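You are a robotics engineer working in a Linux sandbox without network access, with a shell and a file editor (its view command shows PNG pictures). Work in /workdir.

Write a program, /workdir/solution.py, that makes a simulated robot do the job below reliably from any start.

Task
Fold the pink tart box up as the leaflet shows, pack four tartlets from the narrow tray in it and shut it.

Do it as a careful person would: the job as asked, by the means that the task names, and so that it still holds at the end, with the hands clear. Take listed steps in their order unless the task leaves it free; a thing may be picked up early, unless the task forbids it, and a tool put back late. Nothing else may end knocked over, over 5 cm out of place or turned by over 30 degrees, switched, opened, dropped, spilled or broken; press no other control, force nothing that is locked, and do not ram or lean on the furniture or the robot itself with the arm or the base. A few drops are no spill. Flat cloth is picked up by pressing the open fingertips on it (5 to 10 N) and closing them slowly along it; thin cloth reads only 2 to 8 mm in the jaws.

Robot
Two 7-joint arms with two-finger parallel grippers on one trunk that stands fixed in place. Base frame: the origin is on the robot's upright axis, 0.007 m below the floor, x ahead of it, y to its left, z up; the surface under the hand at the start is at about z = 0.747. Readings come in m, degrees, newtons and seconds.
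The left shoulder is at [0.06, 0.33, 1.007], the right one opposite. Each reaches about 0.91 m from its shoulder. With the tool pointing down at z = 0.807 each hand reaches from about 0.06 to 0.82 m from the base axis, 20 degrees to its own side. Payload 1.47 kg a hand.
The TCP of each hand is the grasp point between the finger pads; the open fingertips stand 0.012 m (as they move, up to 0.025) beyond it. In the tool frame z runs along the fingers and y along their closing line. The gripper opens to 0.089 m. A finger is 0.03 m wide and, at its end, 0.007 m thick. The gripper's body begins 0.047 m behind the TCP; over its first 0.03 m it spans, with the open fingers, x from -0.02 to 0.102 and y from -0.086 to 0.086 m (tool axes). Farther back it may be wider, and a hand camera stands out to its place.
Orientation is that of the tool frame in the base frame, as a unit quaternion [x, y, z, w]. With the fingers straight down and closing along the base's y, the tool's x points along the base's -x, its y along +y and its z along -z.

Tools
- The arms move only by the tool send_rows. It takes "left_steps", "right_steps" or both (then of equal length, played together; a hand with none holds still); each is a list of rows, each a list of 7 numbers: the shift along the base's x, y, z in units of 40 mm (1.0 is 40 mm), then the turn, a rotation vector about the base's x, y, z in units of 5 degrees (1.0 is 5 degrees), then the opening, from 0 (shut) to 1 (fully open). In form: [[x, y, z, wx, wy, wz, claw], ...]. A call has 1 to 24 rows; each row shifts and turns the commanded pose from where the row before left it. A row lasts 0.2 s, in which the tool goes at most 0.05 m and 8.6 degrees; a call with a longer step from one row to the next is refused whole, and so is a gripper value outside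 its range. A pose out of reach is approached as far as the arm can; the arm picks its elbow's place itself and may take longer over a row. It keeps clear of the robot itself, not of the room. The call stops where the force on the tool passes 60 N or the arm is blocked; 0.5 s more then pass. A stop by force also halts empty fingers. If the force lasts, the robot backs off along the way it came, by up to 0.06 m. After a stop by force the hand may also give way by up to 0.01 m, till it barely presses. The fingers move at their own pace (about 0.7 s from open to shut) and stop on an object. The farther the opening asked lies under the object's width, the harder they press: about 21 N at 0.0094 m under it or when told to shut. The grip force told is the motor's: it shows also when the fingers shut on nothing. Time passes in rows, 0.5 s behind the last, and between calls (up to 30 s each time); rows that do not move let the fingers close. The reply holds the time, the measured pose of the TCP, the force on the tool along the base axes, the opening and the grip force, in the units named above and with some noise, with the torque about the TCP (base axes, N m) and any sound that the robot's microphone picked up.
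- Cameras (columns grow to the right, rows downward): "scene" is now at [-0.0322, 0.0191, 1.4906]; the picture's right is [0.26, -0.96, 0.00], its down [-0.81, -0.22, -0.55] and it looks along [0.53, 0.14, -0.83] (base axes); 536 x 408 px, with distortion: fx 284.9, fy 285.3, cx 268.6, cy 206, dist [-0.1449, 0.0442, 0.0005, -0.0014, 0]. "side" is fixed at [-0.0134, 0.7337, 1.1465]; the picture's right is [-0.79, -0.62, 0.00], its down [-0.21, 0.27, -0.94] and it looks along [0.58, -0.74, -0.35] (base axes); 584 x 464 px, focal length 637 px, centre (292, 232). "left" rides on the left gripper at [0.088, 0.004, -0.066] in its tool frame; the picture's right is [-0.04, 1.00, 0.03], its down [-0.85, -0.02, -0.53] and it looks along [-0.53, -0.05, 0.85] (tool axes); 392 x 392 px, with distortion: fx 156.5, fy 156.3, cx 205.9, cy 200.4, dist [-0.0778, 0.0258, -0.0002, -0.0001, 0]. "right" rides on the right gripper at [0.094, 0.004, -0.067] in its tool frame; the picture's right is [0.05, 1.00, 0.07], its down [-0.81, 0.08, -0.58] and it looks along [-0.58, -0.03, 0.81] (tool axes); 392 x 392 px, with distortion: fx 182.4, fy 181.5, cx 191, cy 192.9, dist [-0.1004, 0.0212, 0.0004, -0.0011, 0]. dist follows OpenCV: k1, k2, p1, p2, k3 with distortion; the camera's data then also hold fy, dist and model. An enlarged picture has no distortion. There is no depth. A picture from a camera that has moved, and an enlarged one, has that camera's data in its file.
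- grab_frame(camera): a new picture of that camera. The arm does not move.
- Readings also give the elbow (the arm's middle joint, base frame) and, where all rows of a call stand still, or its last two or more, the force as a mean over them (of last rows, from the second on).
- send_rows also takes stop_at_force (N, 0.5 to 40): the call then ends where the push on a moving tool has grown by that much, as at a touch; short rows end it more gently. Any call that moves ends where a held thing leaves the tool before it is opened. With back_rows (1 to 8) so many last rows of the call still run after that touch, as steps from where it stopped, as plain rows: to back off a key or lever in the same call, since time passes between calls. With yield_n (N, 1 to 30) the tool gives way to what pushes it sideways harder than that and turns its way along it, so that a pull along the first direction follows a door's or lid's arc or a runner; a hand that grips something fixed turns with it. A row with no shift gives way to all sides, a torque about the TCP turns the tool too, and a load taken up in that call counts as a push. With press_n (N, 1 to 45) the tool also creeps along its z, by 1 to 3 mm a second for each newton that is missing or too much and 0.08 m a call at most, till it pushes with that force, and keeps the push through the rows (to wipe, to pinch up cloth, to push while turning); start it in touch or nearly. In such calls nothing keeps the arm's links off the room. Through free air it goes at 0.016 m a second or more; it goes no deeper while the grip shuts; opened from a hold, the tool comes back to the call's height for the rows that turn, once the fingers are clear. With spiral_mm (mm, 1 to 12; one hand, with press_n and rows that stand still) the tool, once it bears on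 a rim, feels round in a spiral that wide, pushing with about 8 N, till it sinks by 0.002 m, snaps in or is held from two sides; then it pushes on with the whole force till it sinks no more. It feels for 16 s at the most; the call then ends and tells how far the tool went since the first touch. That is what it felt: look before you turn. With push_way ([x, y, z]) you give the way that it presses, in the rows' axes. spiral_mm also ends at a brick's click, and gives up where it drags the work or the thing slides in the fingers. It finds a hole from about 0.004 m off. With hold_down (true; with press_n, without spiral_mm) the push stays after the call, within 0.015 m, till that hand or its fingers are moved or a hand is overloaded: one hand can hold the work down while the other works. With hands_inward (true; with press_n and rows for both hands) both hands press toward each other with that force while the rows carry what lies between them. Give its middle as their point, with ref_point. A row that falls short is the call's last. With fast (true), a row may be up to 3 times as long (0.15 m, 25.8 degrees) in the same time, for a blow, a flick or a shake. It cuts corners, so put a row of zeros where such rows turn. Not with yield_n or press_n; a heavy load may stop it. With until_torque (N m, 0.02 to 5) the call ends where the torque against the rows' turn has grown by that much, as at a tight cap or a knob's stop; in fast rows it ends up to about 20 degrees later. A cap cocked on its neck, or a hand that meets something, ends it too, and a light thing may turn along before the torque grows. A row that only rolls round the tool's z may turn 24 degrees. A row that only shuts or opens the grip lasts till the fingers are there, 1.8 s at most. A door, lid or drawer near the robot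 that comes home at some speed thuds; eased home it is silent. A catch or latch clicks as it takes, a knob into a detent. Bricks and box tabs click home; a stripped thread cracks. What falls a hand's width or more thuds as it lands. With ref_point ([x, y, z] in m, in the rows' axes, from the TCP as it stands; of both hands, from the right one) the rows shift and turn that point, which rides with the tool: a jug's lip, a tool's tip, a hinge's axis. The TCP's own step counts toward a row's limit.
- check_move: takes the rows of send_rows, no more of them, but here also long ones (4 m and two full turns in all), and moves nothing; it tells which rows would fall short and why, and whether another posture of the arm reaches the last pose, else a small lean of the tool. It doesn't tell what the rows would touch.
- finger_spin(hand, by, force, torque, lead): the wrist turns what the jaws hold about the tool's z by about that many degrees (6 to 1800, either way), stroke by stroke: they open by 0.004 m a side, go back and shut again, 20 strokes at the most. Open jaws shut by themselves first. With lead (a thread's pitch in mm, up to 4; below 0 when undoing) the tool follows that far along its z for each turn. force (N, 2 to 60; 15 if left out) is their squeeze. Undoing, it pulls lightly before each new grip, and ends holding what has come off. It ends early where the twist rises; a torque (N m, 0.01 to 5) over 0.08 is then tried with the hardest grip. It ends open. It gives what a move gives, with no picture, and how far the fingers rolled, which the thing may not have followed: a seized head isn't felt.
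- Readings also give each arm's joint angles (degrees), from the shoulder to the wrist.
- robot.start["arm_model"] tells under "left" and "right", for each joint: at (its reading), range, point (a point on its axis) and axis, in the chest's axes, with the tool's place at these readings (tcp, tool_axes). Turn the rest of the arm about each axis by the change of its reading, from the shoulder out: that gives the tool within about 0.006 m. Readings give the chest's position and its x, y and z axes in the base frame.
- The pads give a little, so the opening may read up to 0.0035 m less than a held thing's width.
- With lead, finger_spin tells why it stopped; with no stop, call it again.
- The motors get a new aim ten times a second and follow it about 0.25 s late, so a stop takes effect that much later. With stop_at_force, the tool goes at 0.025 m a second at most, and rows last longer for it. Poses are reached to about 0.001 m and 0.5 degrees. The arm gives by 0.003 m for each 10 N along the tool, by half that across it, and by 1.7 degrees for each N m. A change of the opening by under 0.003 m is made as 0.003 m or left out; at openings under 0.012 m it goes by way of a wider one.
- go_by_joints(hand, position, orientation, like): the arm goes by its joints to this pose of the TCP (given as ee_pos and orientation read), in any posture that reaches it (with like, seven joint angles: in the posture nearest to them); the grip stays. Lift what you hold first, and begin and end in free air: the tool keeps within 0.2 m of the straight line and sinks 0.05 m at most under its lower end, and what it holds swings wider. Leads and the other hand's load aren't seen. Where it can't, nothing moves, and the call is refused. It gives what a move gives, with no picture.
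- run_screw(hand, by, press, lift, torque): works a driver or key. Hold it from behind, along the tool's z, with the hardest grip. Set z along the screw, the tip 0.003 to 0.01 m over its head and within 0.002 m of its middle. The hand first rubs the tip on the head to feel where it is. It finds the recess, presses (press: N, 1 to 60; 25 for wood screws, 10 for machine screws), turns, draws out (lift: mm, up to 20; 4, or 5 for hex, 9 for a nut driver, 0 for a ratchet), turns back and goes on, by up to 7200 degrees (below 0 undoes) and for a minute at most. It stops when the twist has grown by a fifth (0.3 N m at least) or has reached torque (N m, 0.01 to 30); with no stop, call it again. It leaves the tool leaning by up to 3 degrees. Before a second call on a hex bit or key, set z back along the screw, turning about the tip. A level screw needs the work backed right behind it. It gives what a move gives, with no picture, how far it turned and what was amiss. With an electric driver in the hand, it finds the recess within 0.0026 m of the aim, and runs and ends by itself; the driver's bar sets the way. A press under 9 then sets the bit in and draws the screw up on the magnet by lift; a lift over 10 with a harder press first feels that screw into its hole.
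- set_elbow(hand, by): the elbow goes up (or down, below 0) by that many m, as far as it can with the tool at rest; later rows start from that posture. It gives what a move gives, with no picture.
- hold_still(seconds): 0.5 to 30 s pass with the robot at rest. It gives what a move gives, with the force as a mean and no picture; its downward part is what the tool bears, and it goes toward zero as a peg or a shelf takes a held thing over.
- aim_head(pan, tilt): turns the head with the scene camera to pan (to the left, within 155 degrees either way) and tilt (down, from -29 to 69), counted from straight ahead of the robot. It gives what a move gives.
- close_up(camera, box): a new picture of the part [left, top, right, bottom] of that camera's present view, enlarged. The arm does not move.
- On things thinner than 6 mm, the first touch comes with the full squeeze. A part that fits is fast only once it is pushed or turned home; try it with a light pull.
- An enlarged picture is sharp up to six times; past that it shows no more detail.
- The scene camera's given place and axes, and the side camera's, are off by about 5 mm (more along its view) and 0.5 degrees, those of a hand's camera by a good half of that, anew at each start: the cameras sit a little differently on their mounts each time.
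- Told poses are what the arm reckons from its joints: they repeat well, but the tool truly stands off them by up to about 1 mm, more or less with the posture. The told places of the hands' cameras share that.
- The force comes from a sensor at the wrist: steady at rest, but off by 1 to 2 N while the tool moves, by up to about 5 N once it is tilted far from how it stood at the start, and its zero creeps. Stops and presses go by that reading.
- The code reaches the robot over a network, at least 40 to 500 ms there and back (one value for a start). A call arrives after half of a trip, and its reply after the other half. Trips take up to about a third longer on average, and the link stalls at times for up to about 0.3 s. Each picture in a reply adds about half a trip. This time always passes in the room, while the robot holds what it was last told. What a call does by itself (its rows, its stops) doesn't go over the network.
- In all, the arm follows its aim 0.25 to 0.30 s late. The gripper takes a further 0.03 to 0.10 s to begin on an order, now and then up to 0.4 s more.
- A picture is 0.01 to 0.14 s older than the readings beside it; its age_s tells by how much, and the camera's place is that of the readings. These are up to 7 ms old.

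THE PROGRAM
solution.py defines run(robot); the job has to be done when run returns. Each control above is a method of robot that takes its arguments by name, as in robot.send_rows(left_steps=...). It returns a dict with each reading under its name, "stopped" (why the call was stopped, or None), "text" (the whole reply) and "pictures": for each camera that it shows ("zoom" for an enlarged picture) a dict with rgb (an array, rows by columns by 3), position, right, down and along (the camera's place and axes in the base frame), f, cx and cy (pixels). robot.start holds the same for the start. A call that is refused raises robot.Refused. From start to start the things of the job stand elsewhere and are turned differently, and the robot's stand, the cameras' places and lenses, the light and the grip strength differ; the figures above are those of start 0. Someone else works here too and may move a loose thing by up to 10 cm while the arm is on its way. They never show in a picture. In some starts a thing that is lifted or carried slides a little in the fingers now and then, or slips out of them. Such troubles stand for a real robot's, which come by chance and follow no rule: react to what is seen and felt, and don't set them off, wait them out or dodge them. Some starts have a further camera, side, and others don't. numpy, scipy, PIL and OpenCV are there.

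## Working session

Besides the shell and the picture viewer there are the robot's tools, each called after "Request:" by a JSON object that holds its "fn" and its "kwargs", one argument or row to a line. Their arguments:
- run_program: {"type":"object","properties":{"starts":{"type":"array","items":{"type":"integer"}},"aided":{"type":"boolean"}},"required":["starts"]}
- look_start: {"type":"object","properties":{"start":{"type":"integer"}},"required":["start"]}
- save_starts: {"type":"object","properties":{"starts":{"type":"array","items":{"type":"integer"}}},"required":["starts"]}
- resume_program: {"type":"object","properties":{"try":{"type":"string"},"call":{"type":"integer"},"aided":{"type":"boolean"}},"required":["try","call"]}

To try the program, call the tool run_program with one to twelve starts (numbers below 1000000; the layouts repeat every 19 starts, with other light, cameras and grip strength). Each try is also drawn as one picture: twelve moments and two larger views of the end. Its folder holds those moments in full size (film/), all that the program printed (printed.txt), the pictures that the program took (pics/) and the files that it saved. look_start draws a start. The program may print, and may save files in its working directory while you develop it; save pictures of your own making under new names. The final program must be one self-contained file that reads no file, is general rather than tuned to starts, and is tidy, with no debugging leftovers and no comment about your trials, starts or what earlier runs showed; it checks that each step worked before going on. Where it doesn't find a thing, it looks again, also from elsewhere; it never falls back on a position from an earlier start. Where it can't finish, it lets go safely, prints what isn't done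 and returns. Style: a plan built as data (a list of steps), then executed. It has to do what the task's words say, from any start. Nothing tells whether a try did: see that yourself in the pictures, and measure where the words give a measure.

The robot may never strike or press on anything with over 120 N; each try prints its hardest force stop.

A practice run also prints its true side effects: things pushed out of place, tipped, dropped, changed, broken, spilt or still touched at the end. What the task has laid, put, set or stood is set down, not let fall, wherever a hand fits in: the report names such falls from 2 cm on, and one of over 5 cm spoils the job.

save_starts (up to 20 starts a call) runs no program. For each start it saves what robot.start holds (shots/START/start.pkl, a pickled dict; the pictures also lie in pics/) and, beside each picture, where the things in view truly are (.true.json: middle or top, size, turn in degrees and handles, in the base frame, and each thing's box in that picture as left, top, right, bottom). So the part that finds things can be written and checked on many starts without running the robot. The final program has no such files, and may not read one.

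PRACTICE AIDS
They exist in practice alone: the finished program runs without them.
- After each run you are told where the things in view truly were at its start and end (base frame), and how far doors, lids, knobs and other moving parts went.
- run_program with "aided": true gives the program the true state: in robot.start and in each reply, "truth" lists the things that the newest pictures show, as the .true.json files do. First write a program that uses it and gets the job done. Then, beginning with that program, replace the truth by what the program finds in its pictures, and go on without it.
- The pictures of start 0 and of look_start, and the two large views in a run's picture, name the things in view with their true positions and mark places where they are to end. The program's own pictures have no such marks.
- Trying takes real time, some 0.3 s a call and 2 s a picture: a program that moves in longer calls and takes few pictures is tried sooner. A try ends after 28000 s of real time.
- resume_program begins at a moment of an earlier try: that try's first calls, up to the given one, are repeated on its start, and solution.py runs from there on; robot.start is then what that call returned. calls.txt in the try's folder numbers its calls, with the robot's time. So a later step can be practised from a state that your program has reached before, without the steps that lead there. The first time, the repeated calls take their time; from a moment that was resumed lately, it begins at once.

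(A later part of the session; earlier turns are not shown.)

```bash
cd /workdir && cat src/d_motion.py src/e1_view.py
```

```text
class Hand:
    """Moves one hand along waypoints."""

    def __init__(self, rig, name):
        self.rig, self.name = rig, name
        self.side = 1 if name == "left" else -1
        self.arm = Arm(rig.reply["arm_model"][name], np.round(rig.reply["chest position"], 3))
        self.way = Way(self.pose, self.width)
        self.tare = self.force
        self.laden = False

    def reading(self, name):
        return np.array(self.rig.reply[f"{self.name}_{name}"], float)

    @property
    def pose(self):
        pose = shift(*1000 * self.reading("ee_pos"))
        pose[:3, :3] = Rotation.from_quat(self.reading("orientation")).as_matrix()
        return pose

    @property
    def width(self):
        return float(1000 * self.reading("gripper_width"))

    @property
    def joints(self):
        return self.reading("joint angles")

    @property
    def force(self):
        return self.reading("ft_force")

    @property
    def balls(self):
        return self.arm.balls(self.joints[None], self.width)[0]

    def command(self, control, **arguments):
        stopped = self.rig.call(control, **arguments)["stopped"]
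        if stopped:
            for hand in self.rig.hands:
                hand.way = Way(hand.pose, hand.way.width)
            raise (Slipped if "left the tool" in stopped else Trouble)(f"the {self.name} hand {stopped}")

    def go(self, ways):
        """Pass through the waypoints in straight lines."""
        track = [self.way]
        for way in ways:
            last = track[-1]
            by, about = between(last.pose, way.pose)
            count = int(np.ceil(max(np.linalg.norm(by) / way.pace, np.linalg.norm(about) / 7.5,
                                    abs(way.width - last.width) / 2 / way.pace, 1)))
            if way.pose[2, 3] < self.rig.table + 80:
                count = max(count, int(np.ceil(-by[2] / SINK)))
            for part in np.linspace(0, 1, count + 1)[1:]:
                pose = turn(*part * about) @ last.pose
                pose[:3, 3] = last.pose[:3, 3] + part * by
                track.append(way._replace(pose=pose, width=last.width + part * (way.width - last.width)))
        track = track[1:]
        while track:
            chunk, track = track[:24], track[24:]
            rows = [[*(between(a.pose, b.pose) / vec([40], [5])).ravel(), np.clip(b.width / OPEN, 0, 1)]
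                    for a, b in zip([self.way] + chunk, chunk)]
            self.way, kept = chunk[-1], self.rig.other(self).way
            try:
                self.command("send_rows", **{f"{self.name}_steps": np.array(rows).tolist()})
            except Slipped as slip:
                # Fingers that were only pressed apart read as a grip, and as a slip afterwards.
                if self.laden:
                    raise
                track = chunk[int(re.search(r"row (\d+)|$", str(slip)).group(1) or len(chunk)) - 1:] + track
                self.rig.other(self).press_again(kept)
                return self.go([way for way in track if way.sound not in self.rig.heard])
            if np.linalg.norm((self.pose - self.way.pose)[:3, 3]) > 7 + 1.3 * np.linalg.norm(self.force):
                self.way = Way(self.pose, self.way.width)
                raise Trouble(f"the {self.name} hand did not get where it should")

    def press_again(self, way):
        """Build up, bit by bit, the push that a stop has let off."""
        by = (self.way.pose - way.pose)[:3, 3]
        for part in np.linspace(1, 0, int(np.linalg.norm(by) / 8) + 2)[1:]:
            self.go([moved(way, part * by)])

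    def swing(self, pose, joints):
        """Go to a pose by the joints."""
        self.command("go_by_joints", hand=self.name, position=(pose[:3, 3] / 1000).tolist(),
                     orientation=Rotation.from_matrix(pose[:3, :3]).as_quat().tolist(),
                     like=joints.tolist())
        self.way = Way(pose, self.way.width)

    def feel(self, push, sound):
        """Creep on, or back, until the fingers push as hard as asked."""
        along, begin = unit(push.force), self.pose[:3, 3]
        give, step = vec(0.65, 0.65, 0.4), np.zeros(3)
        for count in range(15):
            missing = push.force + self.force - self.tare
            lack = missing @ along
            sideways = (missing - lack * along) * (push.ease and count < 4)
            missing = lack * along * (abs(lack) > push.slack) + sideways * (np.linalg.norm(sideways) > 1.7)
            crept, behind = (self.pose[:3, 3] - begin) @ along, (self.way.pose - self.pose)[:3, 3] @ along
            if not missing.any() or crept > push.travel or behind > MOST_GIVE or sound in self.rig.heard:
                return
            give *= np.where(missing * step < 0, 0.5, 1)
            step = missing * give
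            self.go([moved(self.way, step / max(1, np.linalg.norm(step) / 4))])

    def grip_gently(self):
        """Close the jaws step by step on something soft; gives the opening that holds it."""
        touched = False
        for width in np.arange(56, 33, -3.1):
            self.go([self.way._replace(width=width)] * 2)
            if touched or self.reading("finger_force") > 1.8:
                return width
            touched = self.reading("finger_force") > 0.5
        raise Trouble(f"the {self.name} hand found nothing to grip")

    def perform(self, ways):
        """Do a stroke; what a push finds out about the place carries over to the rest of it."""
        found, batch = np.zeros(3), []
        for way in ways:
            if way.sound in self.rig.heard:
                continue
            way = moved(way, found)
            if way.push:
                # An arm that presses down strays outward; one that pushes outward sinks.
                outward = unit((way.pose[:3, 3] - self.arm.points[1]) * (1, 1, 0))
                way = moved(way, 0.2 * way.push.force[2] * outward + 0.12 * (way.push.force @ outward) * UP)
            batch.append(way)
            if way.push or way.wait:
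                self.go(batch)
                batch = []
            if way.push:
                self.feel(way.push, way.sound)
                found += (self.way.pose - way.pose)[:3, 3]
            if way.wait:
                self.rig.call("hold_still", seconds=way.wait)
            if way.load or way.push: loaded(self, way)  #DEV
            if np.linalg.norm(self.force - self.tare) < way.load:
                raise Slipped(f"the {self.name} hand does not feel the card")
        self.go(batch)


# Steps (back, outward, up) that may take a hand clear of its work, and places (ahead, outward, up) to wait in.
EXITS = [(0, 0, 0), (0, 0, 60), (0, 90, 40), (60, 0, 110), (60, 90, 110), (0, 180, 110), (60, 180, 220), (80, 280, 160)]
STANDS = [(330, 320, 290), (300, 420, 330), (430, 430, 380), (230, 330, 440), (150, 440, 400)]

# One way to do a stroke: the stroke, its waypoints, the first posture, and the arm along it.
Option = namedtuple("Option", "cost stroke ways joints balls")


def stay(width, *poses):
    """The stroke that consists of fixed poses."""
    return lambda: [Way(pose, width) for pose in poses]


def crowding(room):
    return np.where(room < 0, np.inf, np.maximum(0, 25 - room) / 5)


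def cheapest(things, cost):
    """The things whose cost is finite, the cheapest first."""
    costs = np.array([cost(thing) for thing in things])
    return [things[i] for i in np.argsort(costs)[:np.isfinite(costs).sum()]]


class Rig:
    """The robot, with what it needs to keep its arms clear of the room and of each other."""

    def __init__(self, robot):
        self.robot, self.reply = robot, robot.start
        self.left, self.right = self.hands = Hand(self, "left"), Hand(self, "right")
        self.table = TABLE
        self.wall = min(-510.0, (self.right.balls @ (0, 1, 0, -1)).min() - 12)      # free at least this far right
        self.things = self.card = np.zeros((0, 4))
        self.holder = None      # the hand that pins the box down
        self.heard = []

    def call(self, control, **arguments):
        self.reply = getattr(self.robot, control)(**arguments)
        self.heard += re.findall(r"\w+", " ".join(re.findall(r"heard:(.*)", self.reply["text"])))
        return self.reply

    def other(self, hand):
        return self.right if hand is self.left else self.left

    def room(self, balls):
        """How far the balls keep from the table, the things on it, the wall and the mast."""
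        x, y, z, radius = np.moveaxis(balls[..., 2:, :], -1, 0)
        planes = np.minimum(np.minimum(z - self.table, y - self.wall), np.hypot(x + 60, y) - 90) - radius
        return np.minimum(planes.min(axis=-1), gap(balls[..., 2:, :], self.things))

    def options(self, hand, strokes):
        """The postures in which the hand can do one of these strokes, best first."""
        if not strokes:
            return []
        ways = [stroke() for stroke in strokes]
        seeds = [hand.joints] + [(j1, -10, j3, 120, j5, 70, 0) for j1, j3, j5
                                 in product((-20, 30, 80), (-50, 0, 50), (-70, 0, 70))]
        index = np.repeat(np.arange(len(strokes)), len(seeds))
        poses = np.array([[way.pose for way in each] for each in ways])
        joints, _ = hand.arm.solve(np.tile(seeds, (len(strokes), 1)), poses[index, 0], 60)
        joints = first = (joints + 180) % 360 - 180
        cost = (1.5 * index / len(strokes) + np.abs(joints - hand.joints).max(axis=1) / 150
                + (joints[:, 2] / 70) ** 2 + (joints[:, 4] / 140) ** 2)
        # There is no room over the table to turn the forearm right over.
        worst, balls = np.where(np.abs(joints[:, 4]) > 110, np.inf, 0), []
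        for step, way in enumerate(ways[0]):
            joints, miss = hand.arm.solve(joints, poses[index, step], 12)
            balls.append(hand.arm.balls(joints, way.width))
            strain = crowding(hand.arm.slack(joints) - 5) + crowding(self.room(balls[-1][:, :-4]))
            worst = np.maximum(worst, np.where(miss > 1, np.inf, strain))
        cost, balls = cost + worst, np.stack(balls, 1)
        options = []
        for i in np.argsort(cost)[:np.isfinite(cost).sum()]:
            if not any(o.ways is ways[index[i]] and np.abs(o.joints - first[i]).max() < 25 for o in options):
                options.append(Option(cost[i], strokes[index[i]], ways[index[i]], first[i], balls[i]))
        return options

    def stands(self, hand):
        """Postures high over the hand's own side of the table, to wait in or to pass through."""
        spots = [shift(x, hand.side * y, self.table + z) for x, y, z in STANDS]
        return self.options(hand, [stay(hand.way.width, spot @ turn(z=yaw) @ DOWN)
                                   for spot in spots for yaw in (0, 180, 90, 270)])

    def route(self, hand, option, stands=()):
        """A free way to the start of a stroke: straight out, over by the joints, straight in.

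        It is a list of poses with their postures, and may lead through one of the stands.
        """
        others = self.other(hand).balls

        def room(joints, width):
            balls = hand.arm.balls(joints, width)
            return np.column_stack([self.room(balls), gap(balls, self.card), gap(balls, others)])

        def exits(joints, way):
            found = []
            for back, out, up in EXITS:
                by, track = vec(-back, hand.side * out, up), [joints[None]]
                for part in np.linspace(0, 1, 7)[1:]:
                    reached, miss = hand.arm.solve(track[-1], shift(*part * by) @ way.pose, 6)
                    track.append(reached)
                rooms = room(np.vstack(track), max(way.width, hand.way.width))
                if miss[0] < 1 and hand.arm.slack(reached)[0] > 3 and (rooms > np.minimum(10, rooms[0] - 3)).all():
                    found.append((shift(*by) @ way.pose, reached[0]))
            return found

        def free(before, after):
            track = np.linspace(before[1], after[1], int(np.abs(after[1] - before[1]).max() / 4) + 6)
            path = hand.arm.forward(track)[0][:, :3, 3]
            stray = np.linalg.norm(path - np.linspace(path[0], path[-1], len(path)), axis=1).max()
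            if stray > 150 or path[[0, -1], 2].min() - path[:, 2].min() > 35:
                return False
            rooms = room(track, hand.way.width)
            return (rooms > np.clip(rooms[[0, -1]].min(axis=0) - 1, 3, 15)).all()

        if gap(option.balls[0], others) < 3:
            return None
        outs, ins = exits(hand.joints, hand.way), exits(option.joints, option.ways[0])
        for i, k in sorted(np.ndindex(len(outs), len(ins)), key=sum):
            if free(outs[i], ins[k]):
                return [outs[i], ins[k]]
        for stand in stands:
            via = stand.ways[0].pose, stand.joints
            out, over = (next((end for end in ends if free(end, via)), None) for ends in (outs, ins))
            if out and over:
                return [out, via, over]
        return None

    def travel(self, hand, option, stands=()):
        """Bring the hand to the start of a stroke, if there is a free way."""
        route = self.route(hand, option, stands)
        if route is None:
            return False
        if not np.allclose(route[0][0], hand.way.pose):
            hand.go([Way(route[0][0], hand.way.width)])
        try:
            for pose, joints in route[1:]:
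                hand.swing(pose, joints)
        except self.robot.Refused:
            return False
        first = option.ways[0]
        if not np.allclose(hand.way.pose, first.pose) or first.width != hand.way.width:
            hand.go([first])
        hand.tare = hand.force
        return True

    def reach(self, hand, options):
        """Bring the hand to the start of the best stroke that it can do beside the other; gives that stroke."""
        others = self.other(hand).balls
        options = cheapest(options, lambda option: option.cost + crowding(gap(option.balls, others).min()))[:8]
        if options and self.travel(hand, options[0]):
            return options[0].stroke
        stands = options and self.stands(hand)
        return next((option.stroke for option in options if self.travel(hand, option, stands)), None)

    def park(self, hand, options=()):
        """Lift the hand out of the way, and well clear of these options of the other hand."""
        busy = np.vstack([self.other(hand).balls, *[option.balls[0] for option in options]])

        def cost(balls):
            return max(0, 110 - gap(balls, busy)) / 15

        if hand.pose[2, 3] < self.table + 270 or hand.side * hand.pose[1, 3] < 240 or cost(hand.balls) > 0:
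            stands = cheapest(self.stands(hand), lambda stand: stand.cost + cost(stand.balls[0]))
            any(self.travel(hand, stand) for stand in stands[:30])


# ---------------------------------------------------------------- pictures

def sample(image, pixels, outside=np.nan):
    """The picture's values at a table of (column, row) places."""
    return cv2.remap(image, pixels.astype(np.float32), None, cv2.INTER_LINEAR, borderValue=(outside,) * 3)


class View:
    """A picture, the camera that took it, and the balls round the arms that may hide things."""

    def __init__(self, picture, camera, balls):
        self.rgb, self.camera, self.balls = picture["rgb"], camera, balls
        self.told = shift(*1000 * np.array(picture["position"]))
        axes = np.column_stack([picture[axis] for axis in ("right", "down", "along")])
        self.told[:3, :3] = Rotation.from_matrix(axes).as_matrix()
        self.pose = self.told
        self.focal = vec(picture["f"], picture.get("fy", picture["f"]))
        self.centre = vec(picture["cx"], picture["cy"]) - 0.5
        self.size = vec(*self.rgb.shape[1::-1])
        self.distortion = vec(*picture.get("dist", np.zeros(5)))
        red, green, blue = cv2.split(cv2.GaussianBlur(self.rgb.astype(np.float32), (0, 0), 0.7))
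        pink = (red - green) / (red + green + 25)
        # Card in the shade looks much pinker than lit card, which must not count as an edge.
        self.pink = np.clip(pink - np.median(pink[pink < np.percentile(pink, 10) + 0.09]), -0.05, 0.17)
        self.vote = np.clip(self.pink / 0.07 - 1, -1, 1)
        self.yellow = (np.minimum(red, green) - blue) / (green + blue + 25)
        washed_out = (red > 250) & (self.pink < 0.07) & (self.yellow < 0.1)
        self.glare = cv2.dilate(washed_out.astype(np.uint8), np.ones((3, 3))) > 0

    def correct(self, error):
        """Allow for the shift and turn by which the camera sits off its told place."""
        self.pose = self.told @ shift(*error[:3]) @ turn(*error[3:])
        return self

    def project(self, points):
        local = (points - self.pose[:3, 3]) @ self.pose[:3, :3]
        x, y = np.moveaxis(np.clip(local[..., :2] / np.maximum(local[..., 2:], 1), -20, 20), -1, 0)
        k1, k2, p1, p2, k3 = self.distortion
        square = np.minimum(x * x + y * y, 4)
        radial = 1 + square * (k1 + square * (k2 + square * k3)) + 2 * (p1 * y + p2 * x)
        return self.centre + self.focal * np.stack([x * radial + p2 * square, y * radial + p1 * square], -1)

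    def rays(self, pixels):
        matrix = np.array([[self.focal[0], 0, self.centre[0]], [0, self.focal[1], self.centre[1]], [0, 0, 1]])
        flat = cv2.undistortPoints(np.reshape(pixels, (-1, 1, 2)).astype(float), matrix, self.distortion)[:, 0]
        return unit(np.column_stack([flat, np.ones(len(flat))]) @ self.pose[:3, :3].T)

    def scale(self, points):
        """Pixels per mm at these points."""
        return self.focal[0] / np.maximum((points - self.pose[:3, 3]) @ self.pose[:3, 2], 1)

    def sees(self, points):
        """Which points lie in the picture, out of the glare and with no arm in front of them."""
        pixels, rays = self.project(points), points - self.pose[:3, 3]
        column, row = np.moveaxis(np.clip(pixels, 0, self.size - 1).astype(int), -1, 0)
        seen = ((pixels > 3) & (pixels < self.size - 4)).all(axis=-1) & ~self.glare[row, column]
        distance = np.linalg.norm(rays, axis=-1)
        for centre, radius in zip(self.balls[:, :3] - self.pose[:3, 3], self.balls[:, 3]):
            tangent = centre @ centre - (radius + 3) ** 2
            if tangent > 0:
                seen &= (rays @ centre < np.sqrt(tangent) * distance) | (distance ** 2 < tangent)
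        return seen

    def silhouette(self, box):
        mask = np.zeros(self.rgb.shape[:2], np.uint8)
        pixels = np.round(16 * self.project(RIM.points(box))).astype(np.int32)
        for panel in range(len(PANELS)):
            cv2.fillPoly(mask, [pixels[RIM.panel == panel]], 1, shift=4)
        return mask.astype(np.float32)


class Rim:
    """Points along the edges of all panels, each with the direction of its edge."""

    def __init__(self):
        rows = [(index, *(a + part * (b - a)), *unit(b - a))
                for index, (_, _, corners) in enumerate(PANELS.values())
                for a, b in zip(corners, np.roll(corners, -1, axis=0))
                for part in np.linspace(0, 1, int(np.linalg.norm(b - a) / 8) + 1, endpoint=False)]
        panel, self.at, self.along = np.split(np.array(rows), [1, 4], axis=1)
        self.panel = panel[:, 0].astype(int)

    def points(self, box, offset=0.0):
        frames = box.frames()[self.panel]
        return np.einsum("nij,nj->ni", frames[:, :3, :3], self.at + offset) + frames[:, :3, 3]


RIM = Rim()
CELL = 3.0      # mm per cell of a map of the table


def table_map(height, cell=CELL):
    """A grid of points over all that the robot can reach."""
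    x, y = np.mgrid[50:1000:cell, -850:850:cell]
    return np.stack([x, y, np.full_like(x, height)], -1)


def search_box(view, box, yaws):
    """Slide the box's outline over the table to where it best covers what is pink."""
    grid = table_map(box.middle[2])
    pixels, seen = view.project(grid), view.sees(grid)
    votes = sample(view.vote, pixels, 0) * seen
    found = []
    for yaw in yaws:
        turned = box.changed(vec(0, 0, 0, yaw - box.yaw))
        shape = sample(view.silhouette(turned), pixels, 0)
        left, top, wide, high = cv2.boundingRect((shape > 0.5).astype(np.uint8))
        if wide:
            scores = cv2.matchTemplate(votes, shape[top:top + high, left:left + wide], cv2.TM_CCORR)
            _, score, _, (column, row) = cv2.minMaxLoc(scores)
            found.append((score, shape.sum(), turned.changed(CELL * vec(row - top, column - left, 0, 0))))
    score, area, best = max(found, key=lambda entry: entry[0], default=(0, 1, None))
    return best if score > 0.3 * area else None


def search_angles(views, box, panels):
    """Fold these panels to where the box best covers what is pink; in doubt they stay as they are."""
    votes = []
    for view in views if panels else ():
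        pixels = np.moveaxis(np.indices(view.pink.shape)[::-1, ::2, ::2], 0, -1)
        seen = view.sees(view.pose[:3, 3] + 2000 * view.rays(pixels)).reshape(pixels.shape[:2])
        weight = np.linalg.norm(box.outline(panels[0]).mean(axis=0) - view.pose[:3, 3]) / view.focal[0] * 2
        votes.append(view.vote[::2, ::2] * seen * weight ** 2)

    def score(guess):
        covered = sum((vote * view.silhouette(guess)[::2, ::2]).sum() for view, vote in zip(views, votes))
        return covered - 6 * sum(abs(guess.angle[panel] - box.angle[panel]) for panel in panels)

    best = box
    for panel in 2 * tuple(panels):
        best = max([best] + [best.folded({panel: angle}) for angle in range(0, 121, 8)], key=score)
    return best


def find_edges(view, box, reach):
    """Where pink ends near the box's outline: which points of the rim, on which face, and where."""
    frames = box.frames()
    facing = np.sign(((view.pose[:3, 3] - frames[:, :3, 3]) * frames[:, :3, 2]).sum(axis=1))
    face = np.outer(facing[RIM.panel], UP * CARD / 2)
    points = RIM.points(box, face)
    pixels, scale = view.project(points), view.scale(points)
    normal = unit(view.project(RIM.points(box, face + RIM.along)) - pixels + 1e-9)[:, ::-1] * (1, -1)
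    steps = np.linspace(-1, 1, 41) * (reach * scale + 2.5)[:, None]
    silhouette = view.silhouette(box)
    inside = sample(silhouette, pixels[:, None] + steps[..., None] * normal[:, None], 0.5)
    outward = inside[:, :14].mean(axis=1) - inside[:, -14:].mean(axis=1)
    normal *= np.where(outward < 0, -1, 1)[:, None]
    lines = pixels[:, None] + steps[..., None] * normal[:, None]
    fall = np.nan_to_num(sample(view.pink, lines - 1.5 * normal[:, None])
                         - sample(view.pink, lines + 1.5 * normal[:, None]))
    peak = fall.argmax(axis=1)[:, None]
    height = np.take_along_axis(fall, peak, 1)
    weight = np.maximum(fall - height / 2, 1e-9) * (np.abs(steps - np.take_along_axis(steps, peak, 1)) < 3)
    found = pixels + normal * np.average(steps, axis=1, weights=weight)[:, None]
    beside = sample(silhouette, (pixels + normal * (1 + scale[:, None]))[None], 1)[0]
    outline = (np.abs(outward) > 0.9) & (beside < 0.5) & view.sees(points)
    use = outline & (height[:, 0] > 0.04)
    return use, face, found[use], normal[use] / np.hypot(0.5, 0.6 * scale[use, None]), outline.sum()


def fit_box(views, box, errors, information):
    """Adjust the box, and with it the cameras, until its outline lies on the edges in the pictures.

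    The unknowns are the changes of the box and then of the cameras, as far as the information
    matrix of what was known before goes. Also gives the share of the outline that fits.
    """
    def state(change):
        mounts = np.pad(change[4 + len(CREASES):], (0, errors.size))[:errors.size]
        return box.changed(change), errors + mounts.reshape(errors.shape)

    def misses(change, edges):
        box, errors = state(change)
        return np.concatenate([
            ((view.correct(errors[view.camera]).project(RIM.points(box, face)[use]) - found) * normal).sum(axis=1)
            for view, (use, face, found, normal, _) in zip(views, edges)])

    change = np.zeros(len(information))
    for reach in (20, 14, 9, 6, 4, 3, 3):
        now, mounts = state(change)
        edges = [find_edges(view.correct(mounts[view.camera]), now, reach) for view in views]
        miss = misses(change, edges)
        slopes = np.column_stack([(misses(change + step, edges) - miss) / 0.01
                                  for step in 0.01 * np.eye(len(change))])
        step = np.zeros(len(change))
        for _ in range(4):
            weighted = slopes.T / (1 + ((miss + slopes @ step) / (reach / 2)) ** 2) / 4
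            gained = information + weighted @ slopes
            step = -np.linalg.solve(gained, weighted @ miss + information @ change)
        change += step
    share = (np.abs(misses(change, edges)) < 3).sum() / max(sum(edge[-1] for edge in edges), 30)
    return *state(change), gained, share


def triangulate(views):
    """Points in space, from corners that are followed through three pictures of one moving camera."""
    greys = [cv2.cvtColor(view.rgb, cv2.COLOR_RGB2GRAY) for view in views]
    greys = [cv2.convertScaleAbs(grey, alpha=110 / grey.mean()) for grey in greys]
    corners = cv2.goodFeaturesToTrack(greys[1], 1200, 0.01, 4)
    if corners is None:
        return np.zeros((0, 3))
    ray, good, depths = views[1].rays(corners), True, []
    for grey, view in zip(greys[::2], views[::2]):
        there, tracked, _ = cv2.calcOpticalFlowPyrLK(greys[1], grey, corners, None, winSize=(11, 11))
        back, _, _ = cv2.calcOpticalFlowPyrLK(grey, greys[1], there, None, winSize=(11, 11))
        other, base = view.rays(there), (view.pose - views[1].pose)[:3, 3]
        crossing = np.cross(ray, other)
        depths.append((np.cross(base, other) * crossing).sum(axis=1) / ((crossing ** 2).sum(axis=1) + 1e-12))
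        skew = view.focal[0] * np.abs((unit(np.cross(base, ray)) * other).sum(axis=1))
        good = good & (tracked[:, 0] > 0) & (np.linalg.norm(back - corners, axis=2)[:, 0] < 0.4) & (skew < 0.7)
    depth = np.mean(depths, axis=0)
    points = views[1].pose[:3, 3] + depth[:, None] * ray
    return points[good & (np.ptp(depths, axis=0) < 0.04 * depth) & (depth < 900) & views[1].sees(points)]
```

```bash
cd /workdir && cat src/e2_eyes.py src/f_strokes.py
```

```text
def fill_boards(points, table):
    """The leaflets' boards show corners only where they are printed: fill them in down to the table."""
    chance, filled = np.random.default_rng(0), [points]
    points = points[points[:, 2] > table + 35]
    while len(points) >= 15:
        a, b, c = points[chance.integers(len(points), size=(3, 400))]
        normals = unit(np.cross(b - a, c - a) + 1e-9)
        close = np.abs(normals @ points.T - (normals * a).sum(axis=1)[:, None]) < 8
        close &= np.abs(normals[:, 2:]) < 0.55
        on = close[close.sum(axis=1).argmax()]
        if on.sum() < 15:
            break
        board, points = points[on], points[~on]
        normal = np.linalg.svd(board - board.mean(axis=0))[2][2]
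        board = board - np.outer((board - board.mean(axis=0)) @ normal, normal)
        level = unit(np.cross(UP, normal))
        slope = np.cross(normal, level)
        # Print comes in tall columns; stray points and small things do not.
        column = np.abs(np.subtract.outer(board @ level, board @ level)) < 15
        board = board[(column.sum(axis=1) > 2) & (column & (board[:, 2] > table + 70)).any(axis=1)]
        for side, height in product((-14, 0, 14), np.arange(table, board[:, 2].max(initial=0) + 70, 35)):
            filled.append(board + side * level + np.outer(height - board[:, 2], slope / slope[2]))
    points = np.vstack(filled)
    return points[np.unique(np.round(points / 20), axis=0, return_index=True)[1]]


def find_tartlets(view, table):
    """The middles of the round yellow tops that are of a tartlet's size."""
    grid = table_map(table + 22, CELL / 2)
    pixels, seen = view.project(grid), view.sees(grid)
    yellow = sample(view.yellow, pixels, 0)
    mask = ((yellow > np.median(yellow[seen]) + 0.22) & seen).astype(np.uint8)
    mask = cv2.morphologyEx(mask, cv2.MORPH_CLOSE, np.ones((5, 5)))
    inner = cv2.distanceTransform(mask, cv2.DIST_L2, 5) * CELL / 2
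    count, cores = cv2.connectedComponents((inner > 15).astype(np.uint8))
    found = []
    for core in (cores == label for label in range(1, count)):
        middle, radius = grid[core].mean(axis=0), inner[core].max()
        if 17 < radius < 29 and np.linalg.norm(grid[core] - middle, axis=1).max() < radius - 7:
            found.append(middle)
    return np.reshape(found, (-1, 3))


class Eyes:
    """Finds things with the head's and the hands' cameras, and learns how these sit on their mounts."""

    CAMERAS = ("scene", "left", "right")

    def __init__(self, rig):
        self.rig = rig
        self.errors = np.zeros((3, 6))
        # The covariance of the table's height and the cameras' errors.
        self.doubt = np.diag(vec(10, 5, 5, 8, 0.5, 0.5, 0.5, *[3, 3, 4, 0.3, 0.3, 0.3] * 2) ** 2)
        self.wide = None

    def view(self, camera, box=None):
        robot, index = self.rig.robot, self.CAMERAS.index(camera)
        picture = (robot.close_up(camera=camera, box=box)["pictures"]["zoom"] if box
                   else robot.grab_frame(camera=camera)["pictures"][camera])
        return View(picture, index, np.vstack([hand.balls for hand in self.rig.hands])).correct(self.errors[index])

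    def aim(self, pan, tilt=55.0):
        self.rig.call("aim_head", pan=float(pan), tilt=tilt)
        self.wide = self.view("scene")

    def close_up(self, points, margin):
        """The head camera's enlarged picture of these points."""
        pixels, spare = self.wide.project(points), margin * self.wide.scale(points).mean()
        corners = np.clip([pixels.min(axis=0) - spare, pixels.max(axis=0) + spare], 0, self.wide.size)
        return self.view("scene", corners.astype(int).ravel().tolist() if np.ptp(corners, axis=0).min() > 30 else None)

    def find(self, box):
        """Look round with all cameras until one has the box in view, and turn the head that way."""
        for camera, pan in (("scene", 0), ("right", 0), ("left", 0), ("scene", -40), ("scene", 40)):
            self.aim(pan)
            found = search_box(self.view(camera), box, range(0, 360, 4))
            if found:
                self.aim(heading(found.middle) / 2)
                return found
        raise Unseen("the box is nowhere to be seen")

    def follow(self, box, unsure=(), learn=False):
        """The box as new pictures show it; only the unsure creases may have other angles."""
        views = [self.close_up(RIM.points(box), 70), self.view("left"), self.view("right")]
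        spread = vec(50, 50, 0.01, 20, *[8 if panel in unsure else 0.01 for panel in CREASES])
        information = np.diag(np.pad(spread ** -2, (0, self.errors.size * learn)))
        kept = np.ix_(*[np.r_[2, len(spread):len(information)]] * 2)
        if learn:
            information[kept] = np.linalg.inv(self.doubt)
        guesses, elsewhere = [box], search_box(views[0], box, box.yaw + np.arange(-40, 41, 4))
        if elsewhere and box.distance(elsewhere) > 10:
            guesses.append(elsewhere)
        fits = [fit_box(views, search_angles(views, guess, unsure), self.errors, information) for guess in guesses]
        box, errors, information, share = max(fits, key=lambda fit: fit[-1])
        record(self, views, guesses[0], box, unsure, share)  #DEV
        if share < 0.45:
            raise Unseen("the box does not look as it should")
        if learn:
            self.errors, self.doubt = errors, np.linalg.inv(information)[kept]
        return box

    def touched(self, box, height):
        """Take in the height at which a finger felt the base."""
        gain = self.doubt[0] / (self.doubt[0, 0] + 0.1)
        change = gain * (height - CARD / 2 - box.middle[2])
        self.errors += change[1:].reshape(self.errors.shape)
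        self.doubt -= np.outer(gain, self.doubt[0])
        return box.changed(vec(0, 0, change[0], 0))

    def scan(self, box):
        """Points on whatever else stands on the table, from each hand's camera as it moves sideways."""
        points = []
        for hand in self.rig.hands:
            views = [self.view(hand.name)]
            for _ in range(3):
                hand.go([moved(hand.way, (0, 25 * hand.side, 0))])
                self.rig.call("hold_still", seconds=0.5)
                views.append(self.view(hand.name))
            points += [triangulate(views[:3]), triangulate(views[1:])]
        points, table = np.vstack(points), box.middle[2]
        points = points[(apart(points, RIM.points(box)) > 12) & (points[:, 2] > table + 18)]
        repeated = (np.linalg.norm(points[:, None] - points, axis=2) < 18).sum(axis=1) > 1
        return fill_boards(points[repeated], table)

    def tartlets(self, hand=None):
        """The tartlets that a hand's camera shows, or else the head's."""
        if hand:
            return find_tartlets(self.view(hand.name), self.rig.table)
        area = np.array(list(product((250, 850), (-400, 450), [self.rig.table])))
        return find_tartlets(self.close_up(area, 0), self.rig.table)


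# ---------------------------------------------------------------- strokes

ABOVE = 85.0    # fingertips at this height pass over the standing walls
BEND = 2.2      # mm per row; card that is bent faster resists enough to shift the box
SET = 4.0       # seconds that a crease needs to take a fold


def finger(frame, at, attitude, width, spot=(0, 0), **more):
    """The waypoint that puts a spot (tool x, y) of the fingers' end at a place in the frame."""
    return Way(frame @ shift(*at) @ attitude @ DOWN @ shift(-spot[0], -spot[1], -tip(width)), width, **more)


def arc(radius, angle, along=0.0):
    """A point on the outer face of a panel, in its crease's frame."""
    return vec(radius * cos(angle) + CARD / 2 * sin(angle), along, radius * sin(angle) - CARD / 2 * cos(angle))


def pin(box, lean, x, y, width=OPEN, yaw=0.0, force=36.0):
    """Press the base or the lid onto the table with spread fingers, leaning across their closing line."""
    def way(z, **more):
        return finger(box.frame(), (x, y, z), turn(z=yaw) @ turn(x=-lean), width, (PAD * np.sign(lean), 0), **more)

    push = Push(-force * UP, 1.5 + force / 12, 8, ease=True)
    return [way(ABOVE), way(2), way(CARD / 2 - 0.47 * force, push=push, load=force / 2, pause=True)]


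def drag(box, by, lean):
    """Slide the box a little way under the fingertips."""
    above, touch, press = pin(box, lean, 0, 0, force=8)
    return [above, touch, press, Way(shift(*by) @ press.pose, OPEN, CREEP), moved(above, by)]


def let_go(way, width=40.0):
    """Open the jaws and draw the fingers back."""
    free = Way(way.pose, width)
    return [free, free, Way(way.pose @ shift(z=-65), width)]


def tow(box, lean, panel, goal):
    """Pinch a standing side and slide the box by it to where the goal lies."""
    def way(part, height, width, **more):
        there = Box(box.middle + part * (goal.middle - box.middle), box.yaw + part * (goal.yaw - box.yaw))
        return finger(there.crease(panel), (0, 0, height), turn(x=lean), width, **more)

    ways = [way(0, ABOVE, 50), way(0, 30, 50), way(0, 30, 0, pace=CREEP)]
    ways += [way(part, 33, 0, pace=SLOW) for part in np.linspace(0, 1, 9)]
    ways.append(way(1, 30, 0, wait=0.5))
    return ways + let_go(ways[-1])


def pad_corner(frame, at, toward, width, yaw=9.0, tilt=7.0, **more):
    """The waypoint that leads with one corner of the outer finger's pad."""
    attitude = turn(x=-13 * toward) @ turn(z=yaw * toward) @ turn(y=tilt)
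    return finger(frame, at, attitude, width, (PAD * toward, width / 2), **more)


def peel(box, panel, along, toward, force):
    """Break the crease of a flat panel: a pad bears on its edge and leads it up by friction.

    The finger first feels the height of the card. Each lift then leaves the edge a little
    higher, so that the pad gets a deeper hold for the next.
    """
    frame = box.laid_open().crease(panel)
    shared = 12 * (PANELS[panel].parent == "wall top")      # what the crease next to it takes up

    def way(angle, out, up=0.0, pace=CREEP, **more):
        at = arc(length(panel) + out, angle, along) + up * UP
        return pad_corner(frame, at, toward, 57, 2, 5, pace=pace, **more)

    ways = [way(0, 6, ABOVE, FAST), way(0, -12, 10, FAST), way(0, -12, push=Push(-4 * UP, 0.8, 4)),
            way(0, -12, 5), way(0, 6, 5, SLOW)]
    for peak, wait, load in ((4.5, 0, 0), (20 + shared, SET / 2, 2.5), (45 + shared, SET / 2, 1.0)):
        ways += [way(0, 6, -1.6), way(0, 0, -1.6),
                 way(0, -7, -1.6, CREEP / 2, push=Push(-force * frame[:3, 0], 1.0, 25))]
        ways += [way(angle, -7, pace=CREEP / 2) for angle in np.linspace(0, peak, int(peak / 7) + 2)[1:]]
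        ways += [way(peak, -7, wait=wait, load=load), way(peak, 3, pace=CREEP / 2),
                 way(0, 6, length(panel) * sin(peak))]
    return ways + [way(0, 6, ABOVE, FAST)]


def scoop(frame, reach, along, toward, begin, until):
    """Get a pad under the edge of a panel that stands a little off the table, and raise it."""
    def way(angle, out, up=0.0, pace=BEND):
        at = arc(reach, angle, along) + vec(out, 0, up - np.interp(angle, (35, 75), (9, 17)))
        return pad_corner(frame, at, toward, np.interp(angle, (30, 70), (50, 22)), pace=pace)

    return [way(begin, 9, ABOVE, FAST), way(begin, 9, 0, FAST)] + [
        way(angle, np.interp(angle, (40, 70), (-3, 0))) for angle in np.linspace(begin, until, 9)]


def fold_up(box, panel, along, aside, toward, peak, wait):
    """Bend a peeled panel past the angle that it is to spring back to."""
    frame, reach, along = box.laid_open().crease(panel), length(panel), along + aside * toward

    def way(at, **more):
        return pad_corner(frame, at + (0, along, 0), toward, 22, **more)

    ways = scoop(frame, reach, along, toward, np.clip(box.angle[panel] - 20, 14, 60), 85)
    ways += [way(arc(reach - 15, angle), pace=BEND) for angle in np.linspace(95, peak, 6)]
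    ways[-1] = ways[-1]._replace(wait=wait, load=1.0)
    ways += [way(arc(reach - 13, angle)) for angle in np.linspace(peak, 80, 4)[1:]]
    return ways + [way(vec(10, 0, ABOVE))]


def swing_ear(box, panel, peak, lean, yaw):
    """Sweep an ear round its crease with the shut fingers."""
    x, y = (1 if "near" in panel else -1), (1 if "back" in panel else -1)

    def way(angle, height=12, radius=45, **more):
        at = x * (HALF_X - radius * sin(angle)), y * (87.7 + radius * cos(angle)), height
        return finger(box.frame(), at, turn(x=-y * lean) @ turn(z=yaw), 0, **more)

    last = peak - 21
    ways = [way(-55, ABOVE, 56), way(-55, 12, 56)] + [way(angle) for angle in np.linspace(-30, last, 10)]
    ways[-1] = ways[-1]._replace(wait=SET)
    ways += [way(last - back) for back in (20, 40, 60)]
    return ways + [way(last - 60, ABOVE)]


def raise_wall(box, wall, span, reach, toward, course):
    """Stand up the panel at the wall's far end, pinch it, and lift the wall by it.

    The course lists the wall's angle, the slope of the pinched panel and how long to stay so.
    """
    frame = box.crease(wall)

    def way(angle, slope, width=0.0, **more):
        at = vec(span * cos(angle), 0, span * sin(angle)) + arc(reach - 22, slope)
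        return finger(frame, at, turn(y=90 - slope), width, (0, width / 2 + CARD / 2), **more)

    ways = scoop(frame @ shift(span), reach, PAD * toward, toward, 14, 80)
    ways += [way(0, 85, 22), way(0, 85, pace=CREEP / 2)]
    for before, (*after, wait) in zip([(0, 85)] + course, course):
        ways += [way(*state) for state in np.linspace(before[:2], after, 9)[1:]]
        ways[-1] = ways[-1]._replace(wait=wait)
    return ways + let_go(ways[-1])


def roll_over(box):
    """One fingertip holds the front wall upright, the other leads the inner wall over the ears.

    That one never slides outward on the card, for it would curl up.
    """
    frame = box.crease("front wall") @ shift(y=-45)

    def nudge(x, z, lean, width, pace=CREEP):
        return finger(frame, (x, 0, z), turn(y=lean), width, (0, width / 2), pace=pace)

    def lead(slope, height):
        outer = arc(height, 88)
        x, _, z = arc(WALL + 4, 88) + arc(np.interp(slope, (143, 238), (42, 39)), slope) - outer
        return nudge(outer[0], outer[2], heading((-x, z)), np.hypot(x, z), BEND)

    ways = [nudge(70, ABOVE, 30, 0, FAST), nudge(70, 36, 30, 0, FAST), nudge(35, 39, 48, 24), nudge(8, 46, 50, 32)]
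    ways += [lead(*state) for state in ((143, 46), (163, 43), (180, 40), (195, 36), (210, 30), (225, 25), (238, 21))]
    return ways + squeeze(frame)


def squeeze(frame):
    """Shut the jaws on the double wall and roll them, which lifts the tabs over the base.

    Shut jaws bring the tabs over their slots, but only eased ones let the other hand press them in.
    """
    def way(lean, apart, x, width=0.0, **more):
        pose = finger(frame, (x, 0, 17), turn(y=lean), apart, (0, apart / 2)).pose
        return Way(pose, width, CREEP / 2, **more)

    ways = [way(-10, 30, 7.5, 30), way(-10, 25, 7.5), way(-7, 20, 5.5), way(-4, 14, 3.5), way(-1, 9, 1.5),
            way(2, 7, 0.8), way(0, 7, 0.8, 13), way(0, 6, 0.8, 6.3, pause=True)]
    ways += [way(0, 6, 0.8, width, wait=0.5, sound="click") for width in (0, 7, 0, 7, 0, 7.5, 0, 7)]
    return ways + [way(0, 6, 0.8, 14, wait=SET, sound="click", pause=True)] + let_go(ways[-1], 70)


def seat_tabs(box, lean, yaw):
    """Pin the base while the inner wall is led over, then press on the top of the double wall."""
    def way(y, z, **more):
        return finger(box.frame(), (64, y, z), turn(z=yaw) @ turn(x=-lean), 0, **more)

    top, push = 3 - HALF_Y, Push(-43 * UP, 3, 7, ease=True)
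    ways = pin(box, lean, 0, 35)
    return ways + [ways[0], way(0, ABOVE), way(top, ABOVE), way(top, WALL + 6),
                   way(top, WALL - 14, pace=CREEP, push=push, sound="click", pause=True), way(top, ABOVE)]


def lead_lid(box, lean):
    """Lead the lid over from behind and press it down, with the second finger behind the back wall."""
    frame = box.crease("back wall")

    def lift(wall, slope, lean, radius=150.0, width=0.0, off=0.0):
        at = arc(WALL, wall) + arc(radius, slope) + arc(off, slope - 90)
        return finger(frame, at, turn(y=lean), width, (0, -width / 2 - THICK), pace=SLOW)

    def lower(slope, off=0.0, pace=CREEP / 2, **more):
        behind = arc(36, 90) + vec(2 + off, 0, 0)
        x, _, z = arc(WALL, 90) + arc(68, slope) - behind
        width = np.hypot(x, z)
        return finger(frame, behind, turn(y=heading((-x, z))), width, (0, width / 2), pace=pace, **more)

    now = box.angle["back wall"], box.angle["back wall"] + box.angle["lid"]
    over = [moved(lift(*now, lean, 195, off=30), 40 * UP), lift(*now, lean, 195, off=30), lift(*now, lean, off=30)]
    # The finger goes down the lid while that is in line with the wall; later it would drag the wall back.
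    bent = box.angle["lid"]
    over += [lift(*state) for state in np.linspace((*now, lean), (max(70, now[0]), max(88, 70 + bent), 40), 5)]
    over += [lift(88, max(98, 80 + bent), 46, 60), lift(90, max(115, 90 + bent), 48, 62, 20),
             lift(90, max(130, 90 + bent), 48, 64, 84), lower(140, 5, CREEP), lower(148, 2, CREEP),
             lower(157, 1, CREEP, pause=True)]
    free = lower(180, 7)
    return over + [lower(164), lower(171, pause=True),
                   lower(178), lower(183.5, wait=SET), moved(free, 3 * UP), moved(free, 70 * UP)]


def tuck_flap(box):
    """Keep the box from sliding while the lid comes over, then bend the flap in behind the front wall."""
    def way(y, z, lean=12.0, **more):
        return finger(box.frame(), (0, y, z), turn(x=lean) @ turn(z=180), 0, (-PAD, 0), **more)

    return [way(-110, ABOVE, 40), way(-105, 40, 40), way(-91.5, 40, 40, pace=CREEP, pause=True),
            way(-130, 45, 40), way(-130, 72), way(-100, 71, pace=CREEP), way(-88, 64, pace=CREEP),
            way(-75, 61, pace=CREEP, pause=True), way(-95, 63, pace=CREEP), way(-170, 150)]


def carry(box, tartlet, slot, grip, pitch):
    """The fingertips' way from over a tartlet to its slot in the box, kept low outside it.

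    The jaws close along the heading grip at first, and across the slot's diagonal in the box.
    """
    goal = place(box.frame(), slot)
    twist = (box.yaw + heading(slot) - grip) % 180 - 90

    def way(at, height, part, pace=SLOW * 2):
        attitude = turn(z=grip + part * twist) @ turn(x=pitch) @ shift(z=abs(pitch) / 8 - 8)
        return finger(shift(*at[:2], box.middle[2] + 19), (0, 0, height), attitude, 50, pace=pace)._replace(width=70)

    before = goal + unit(tartlet - goal) * min(190, np.linalg.norm(tartlet - goal))
    return [way(tartlet, 85, 0), way(tartlet, 35, 0), way(tartlet, 0, 0, CREEP), way(tartlet, 28, 0, CREEP * 2),
            way(before, 62, 0.5), way(goal, 62, 1), way(goal, 8, 1), way(goal, -2.5, 1, CREEP / 2), way(goal, 85, 1)]
```

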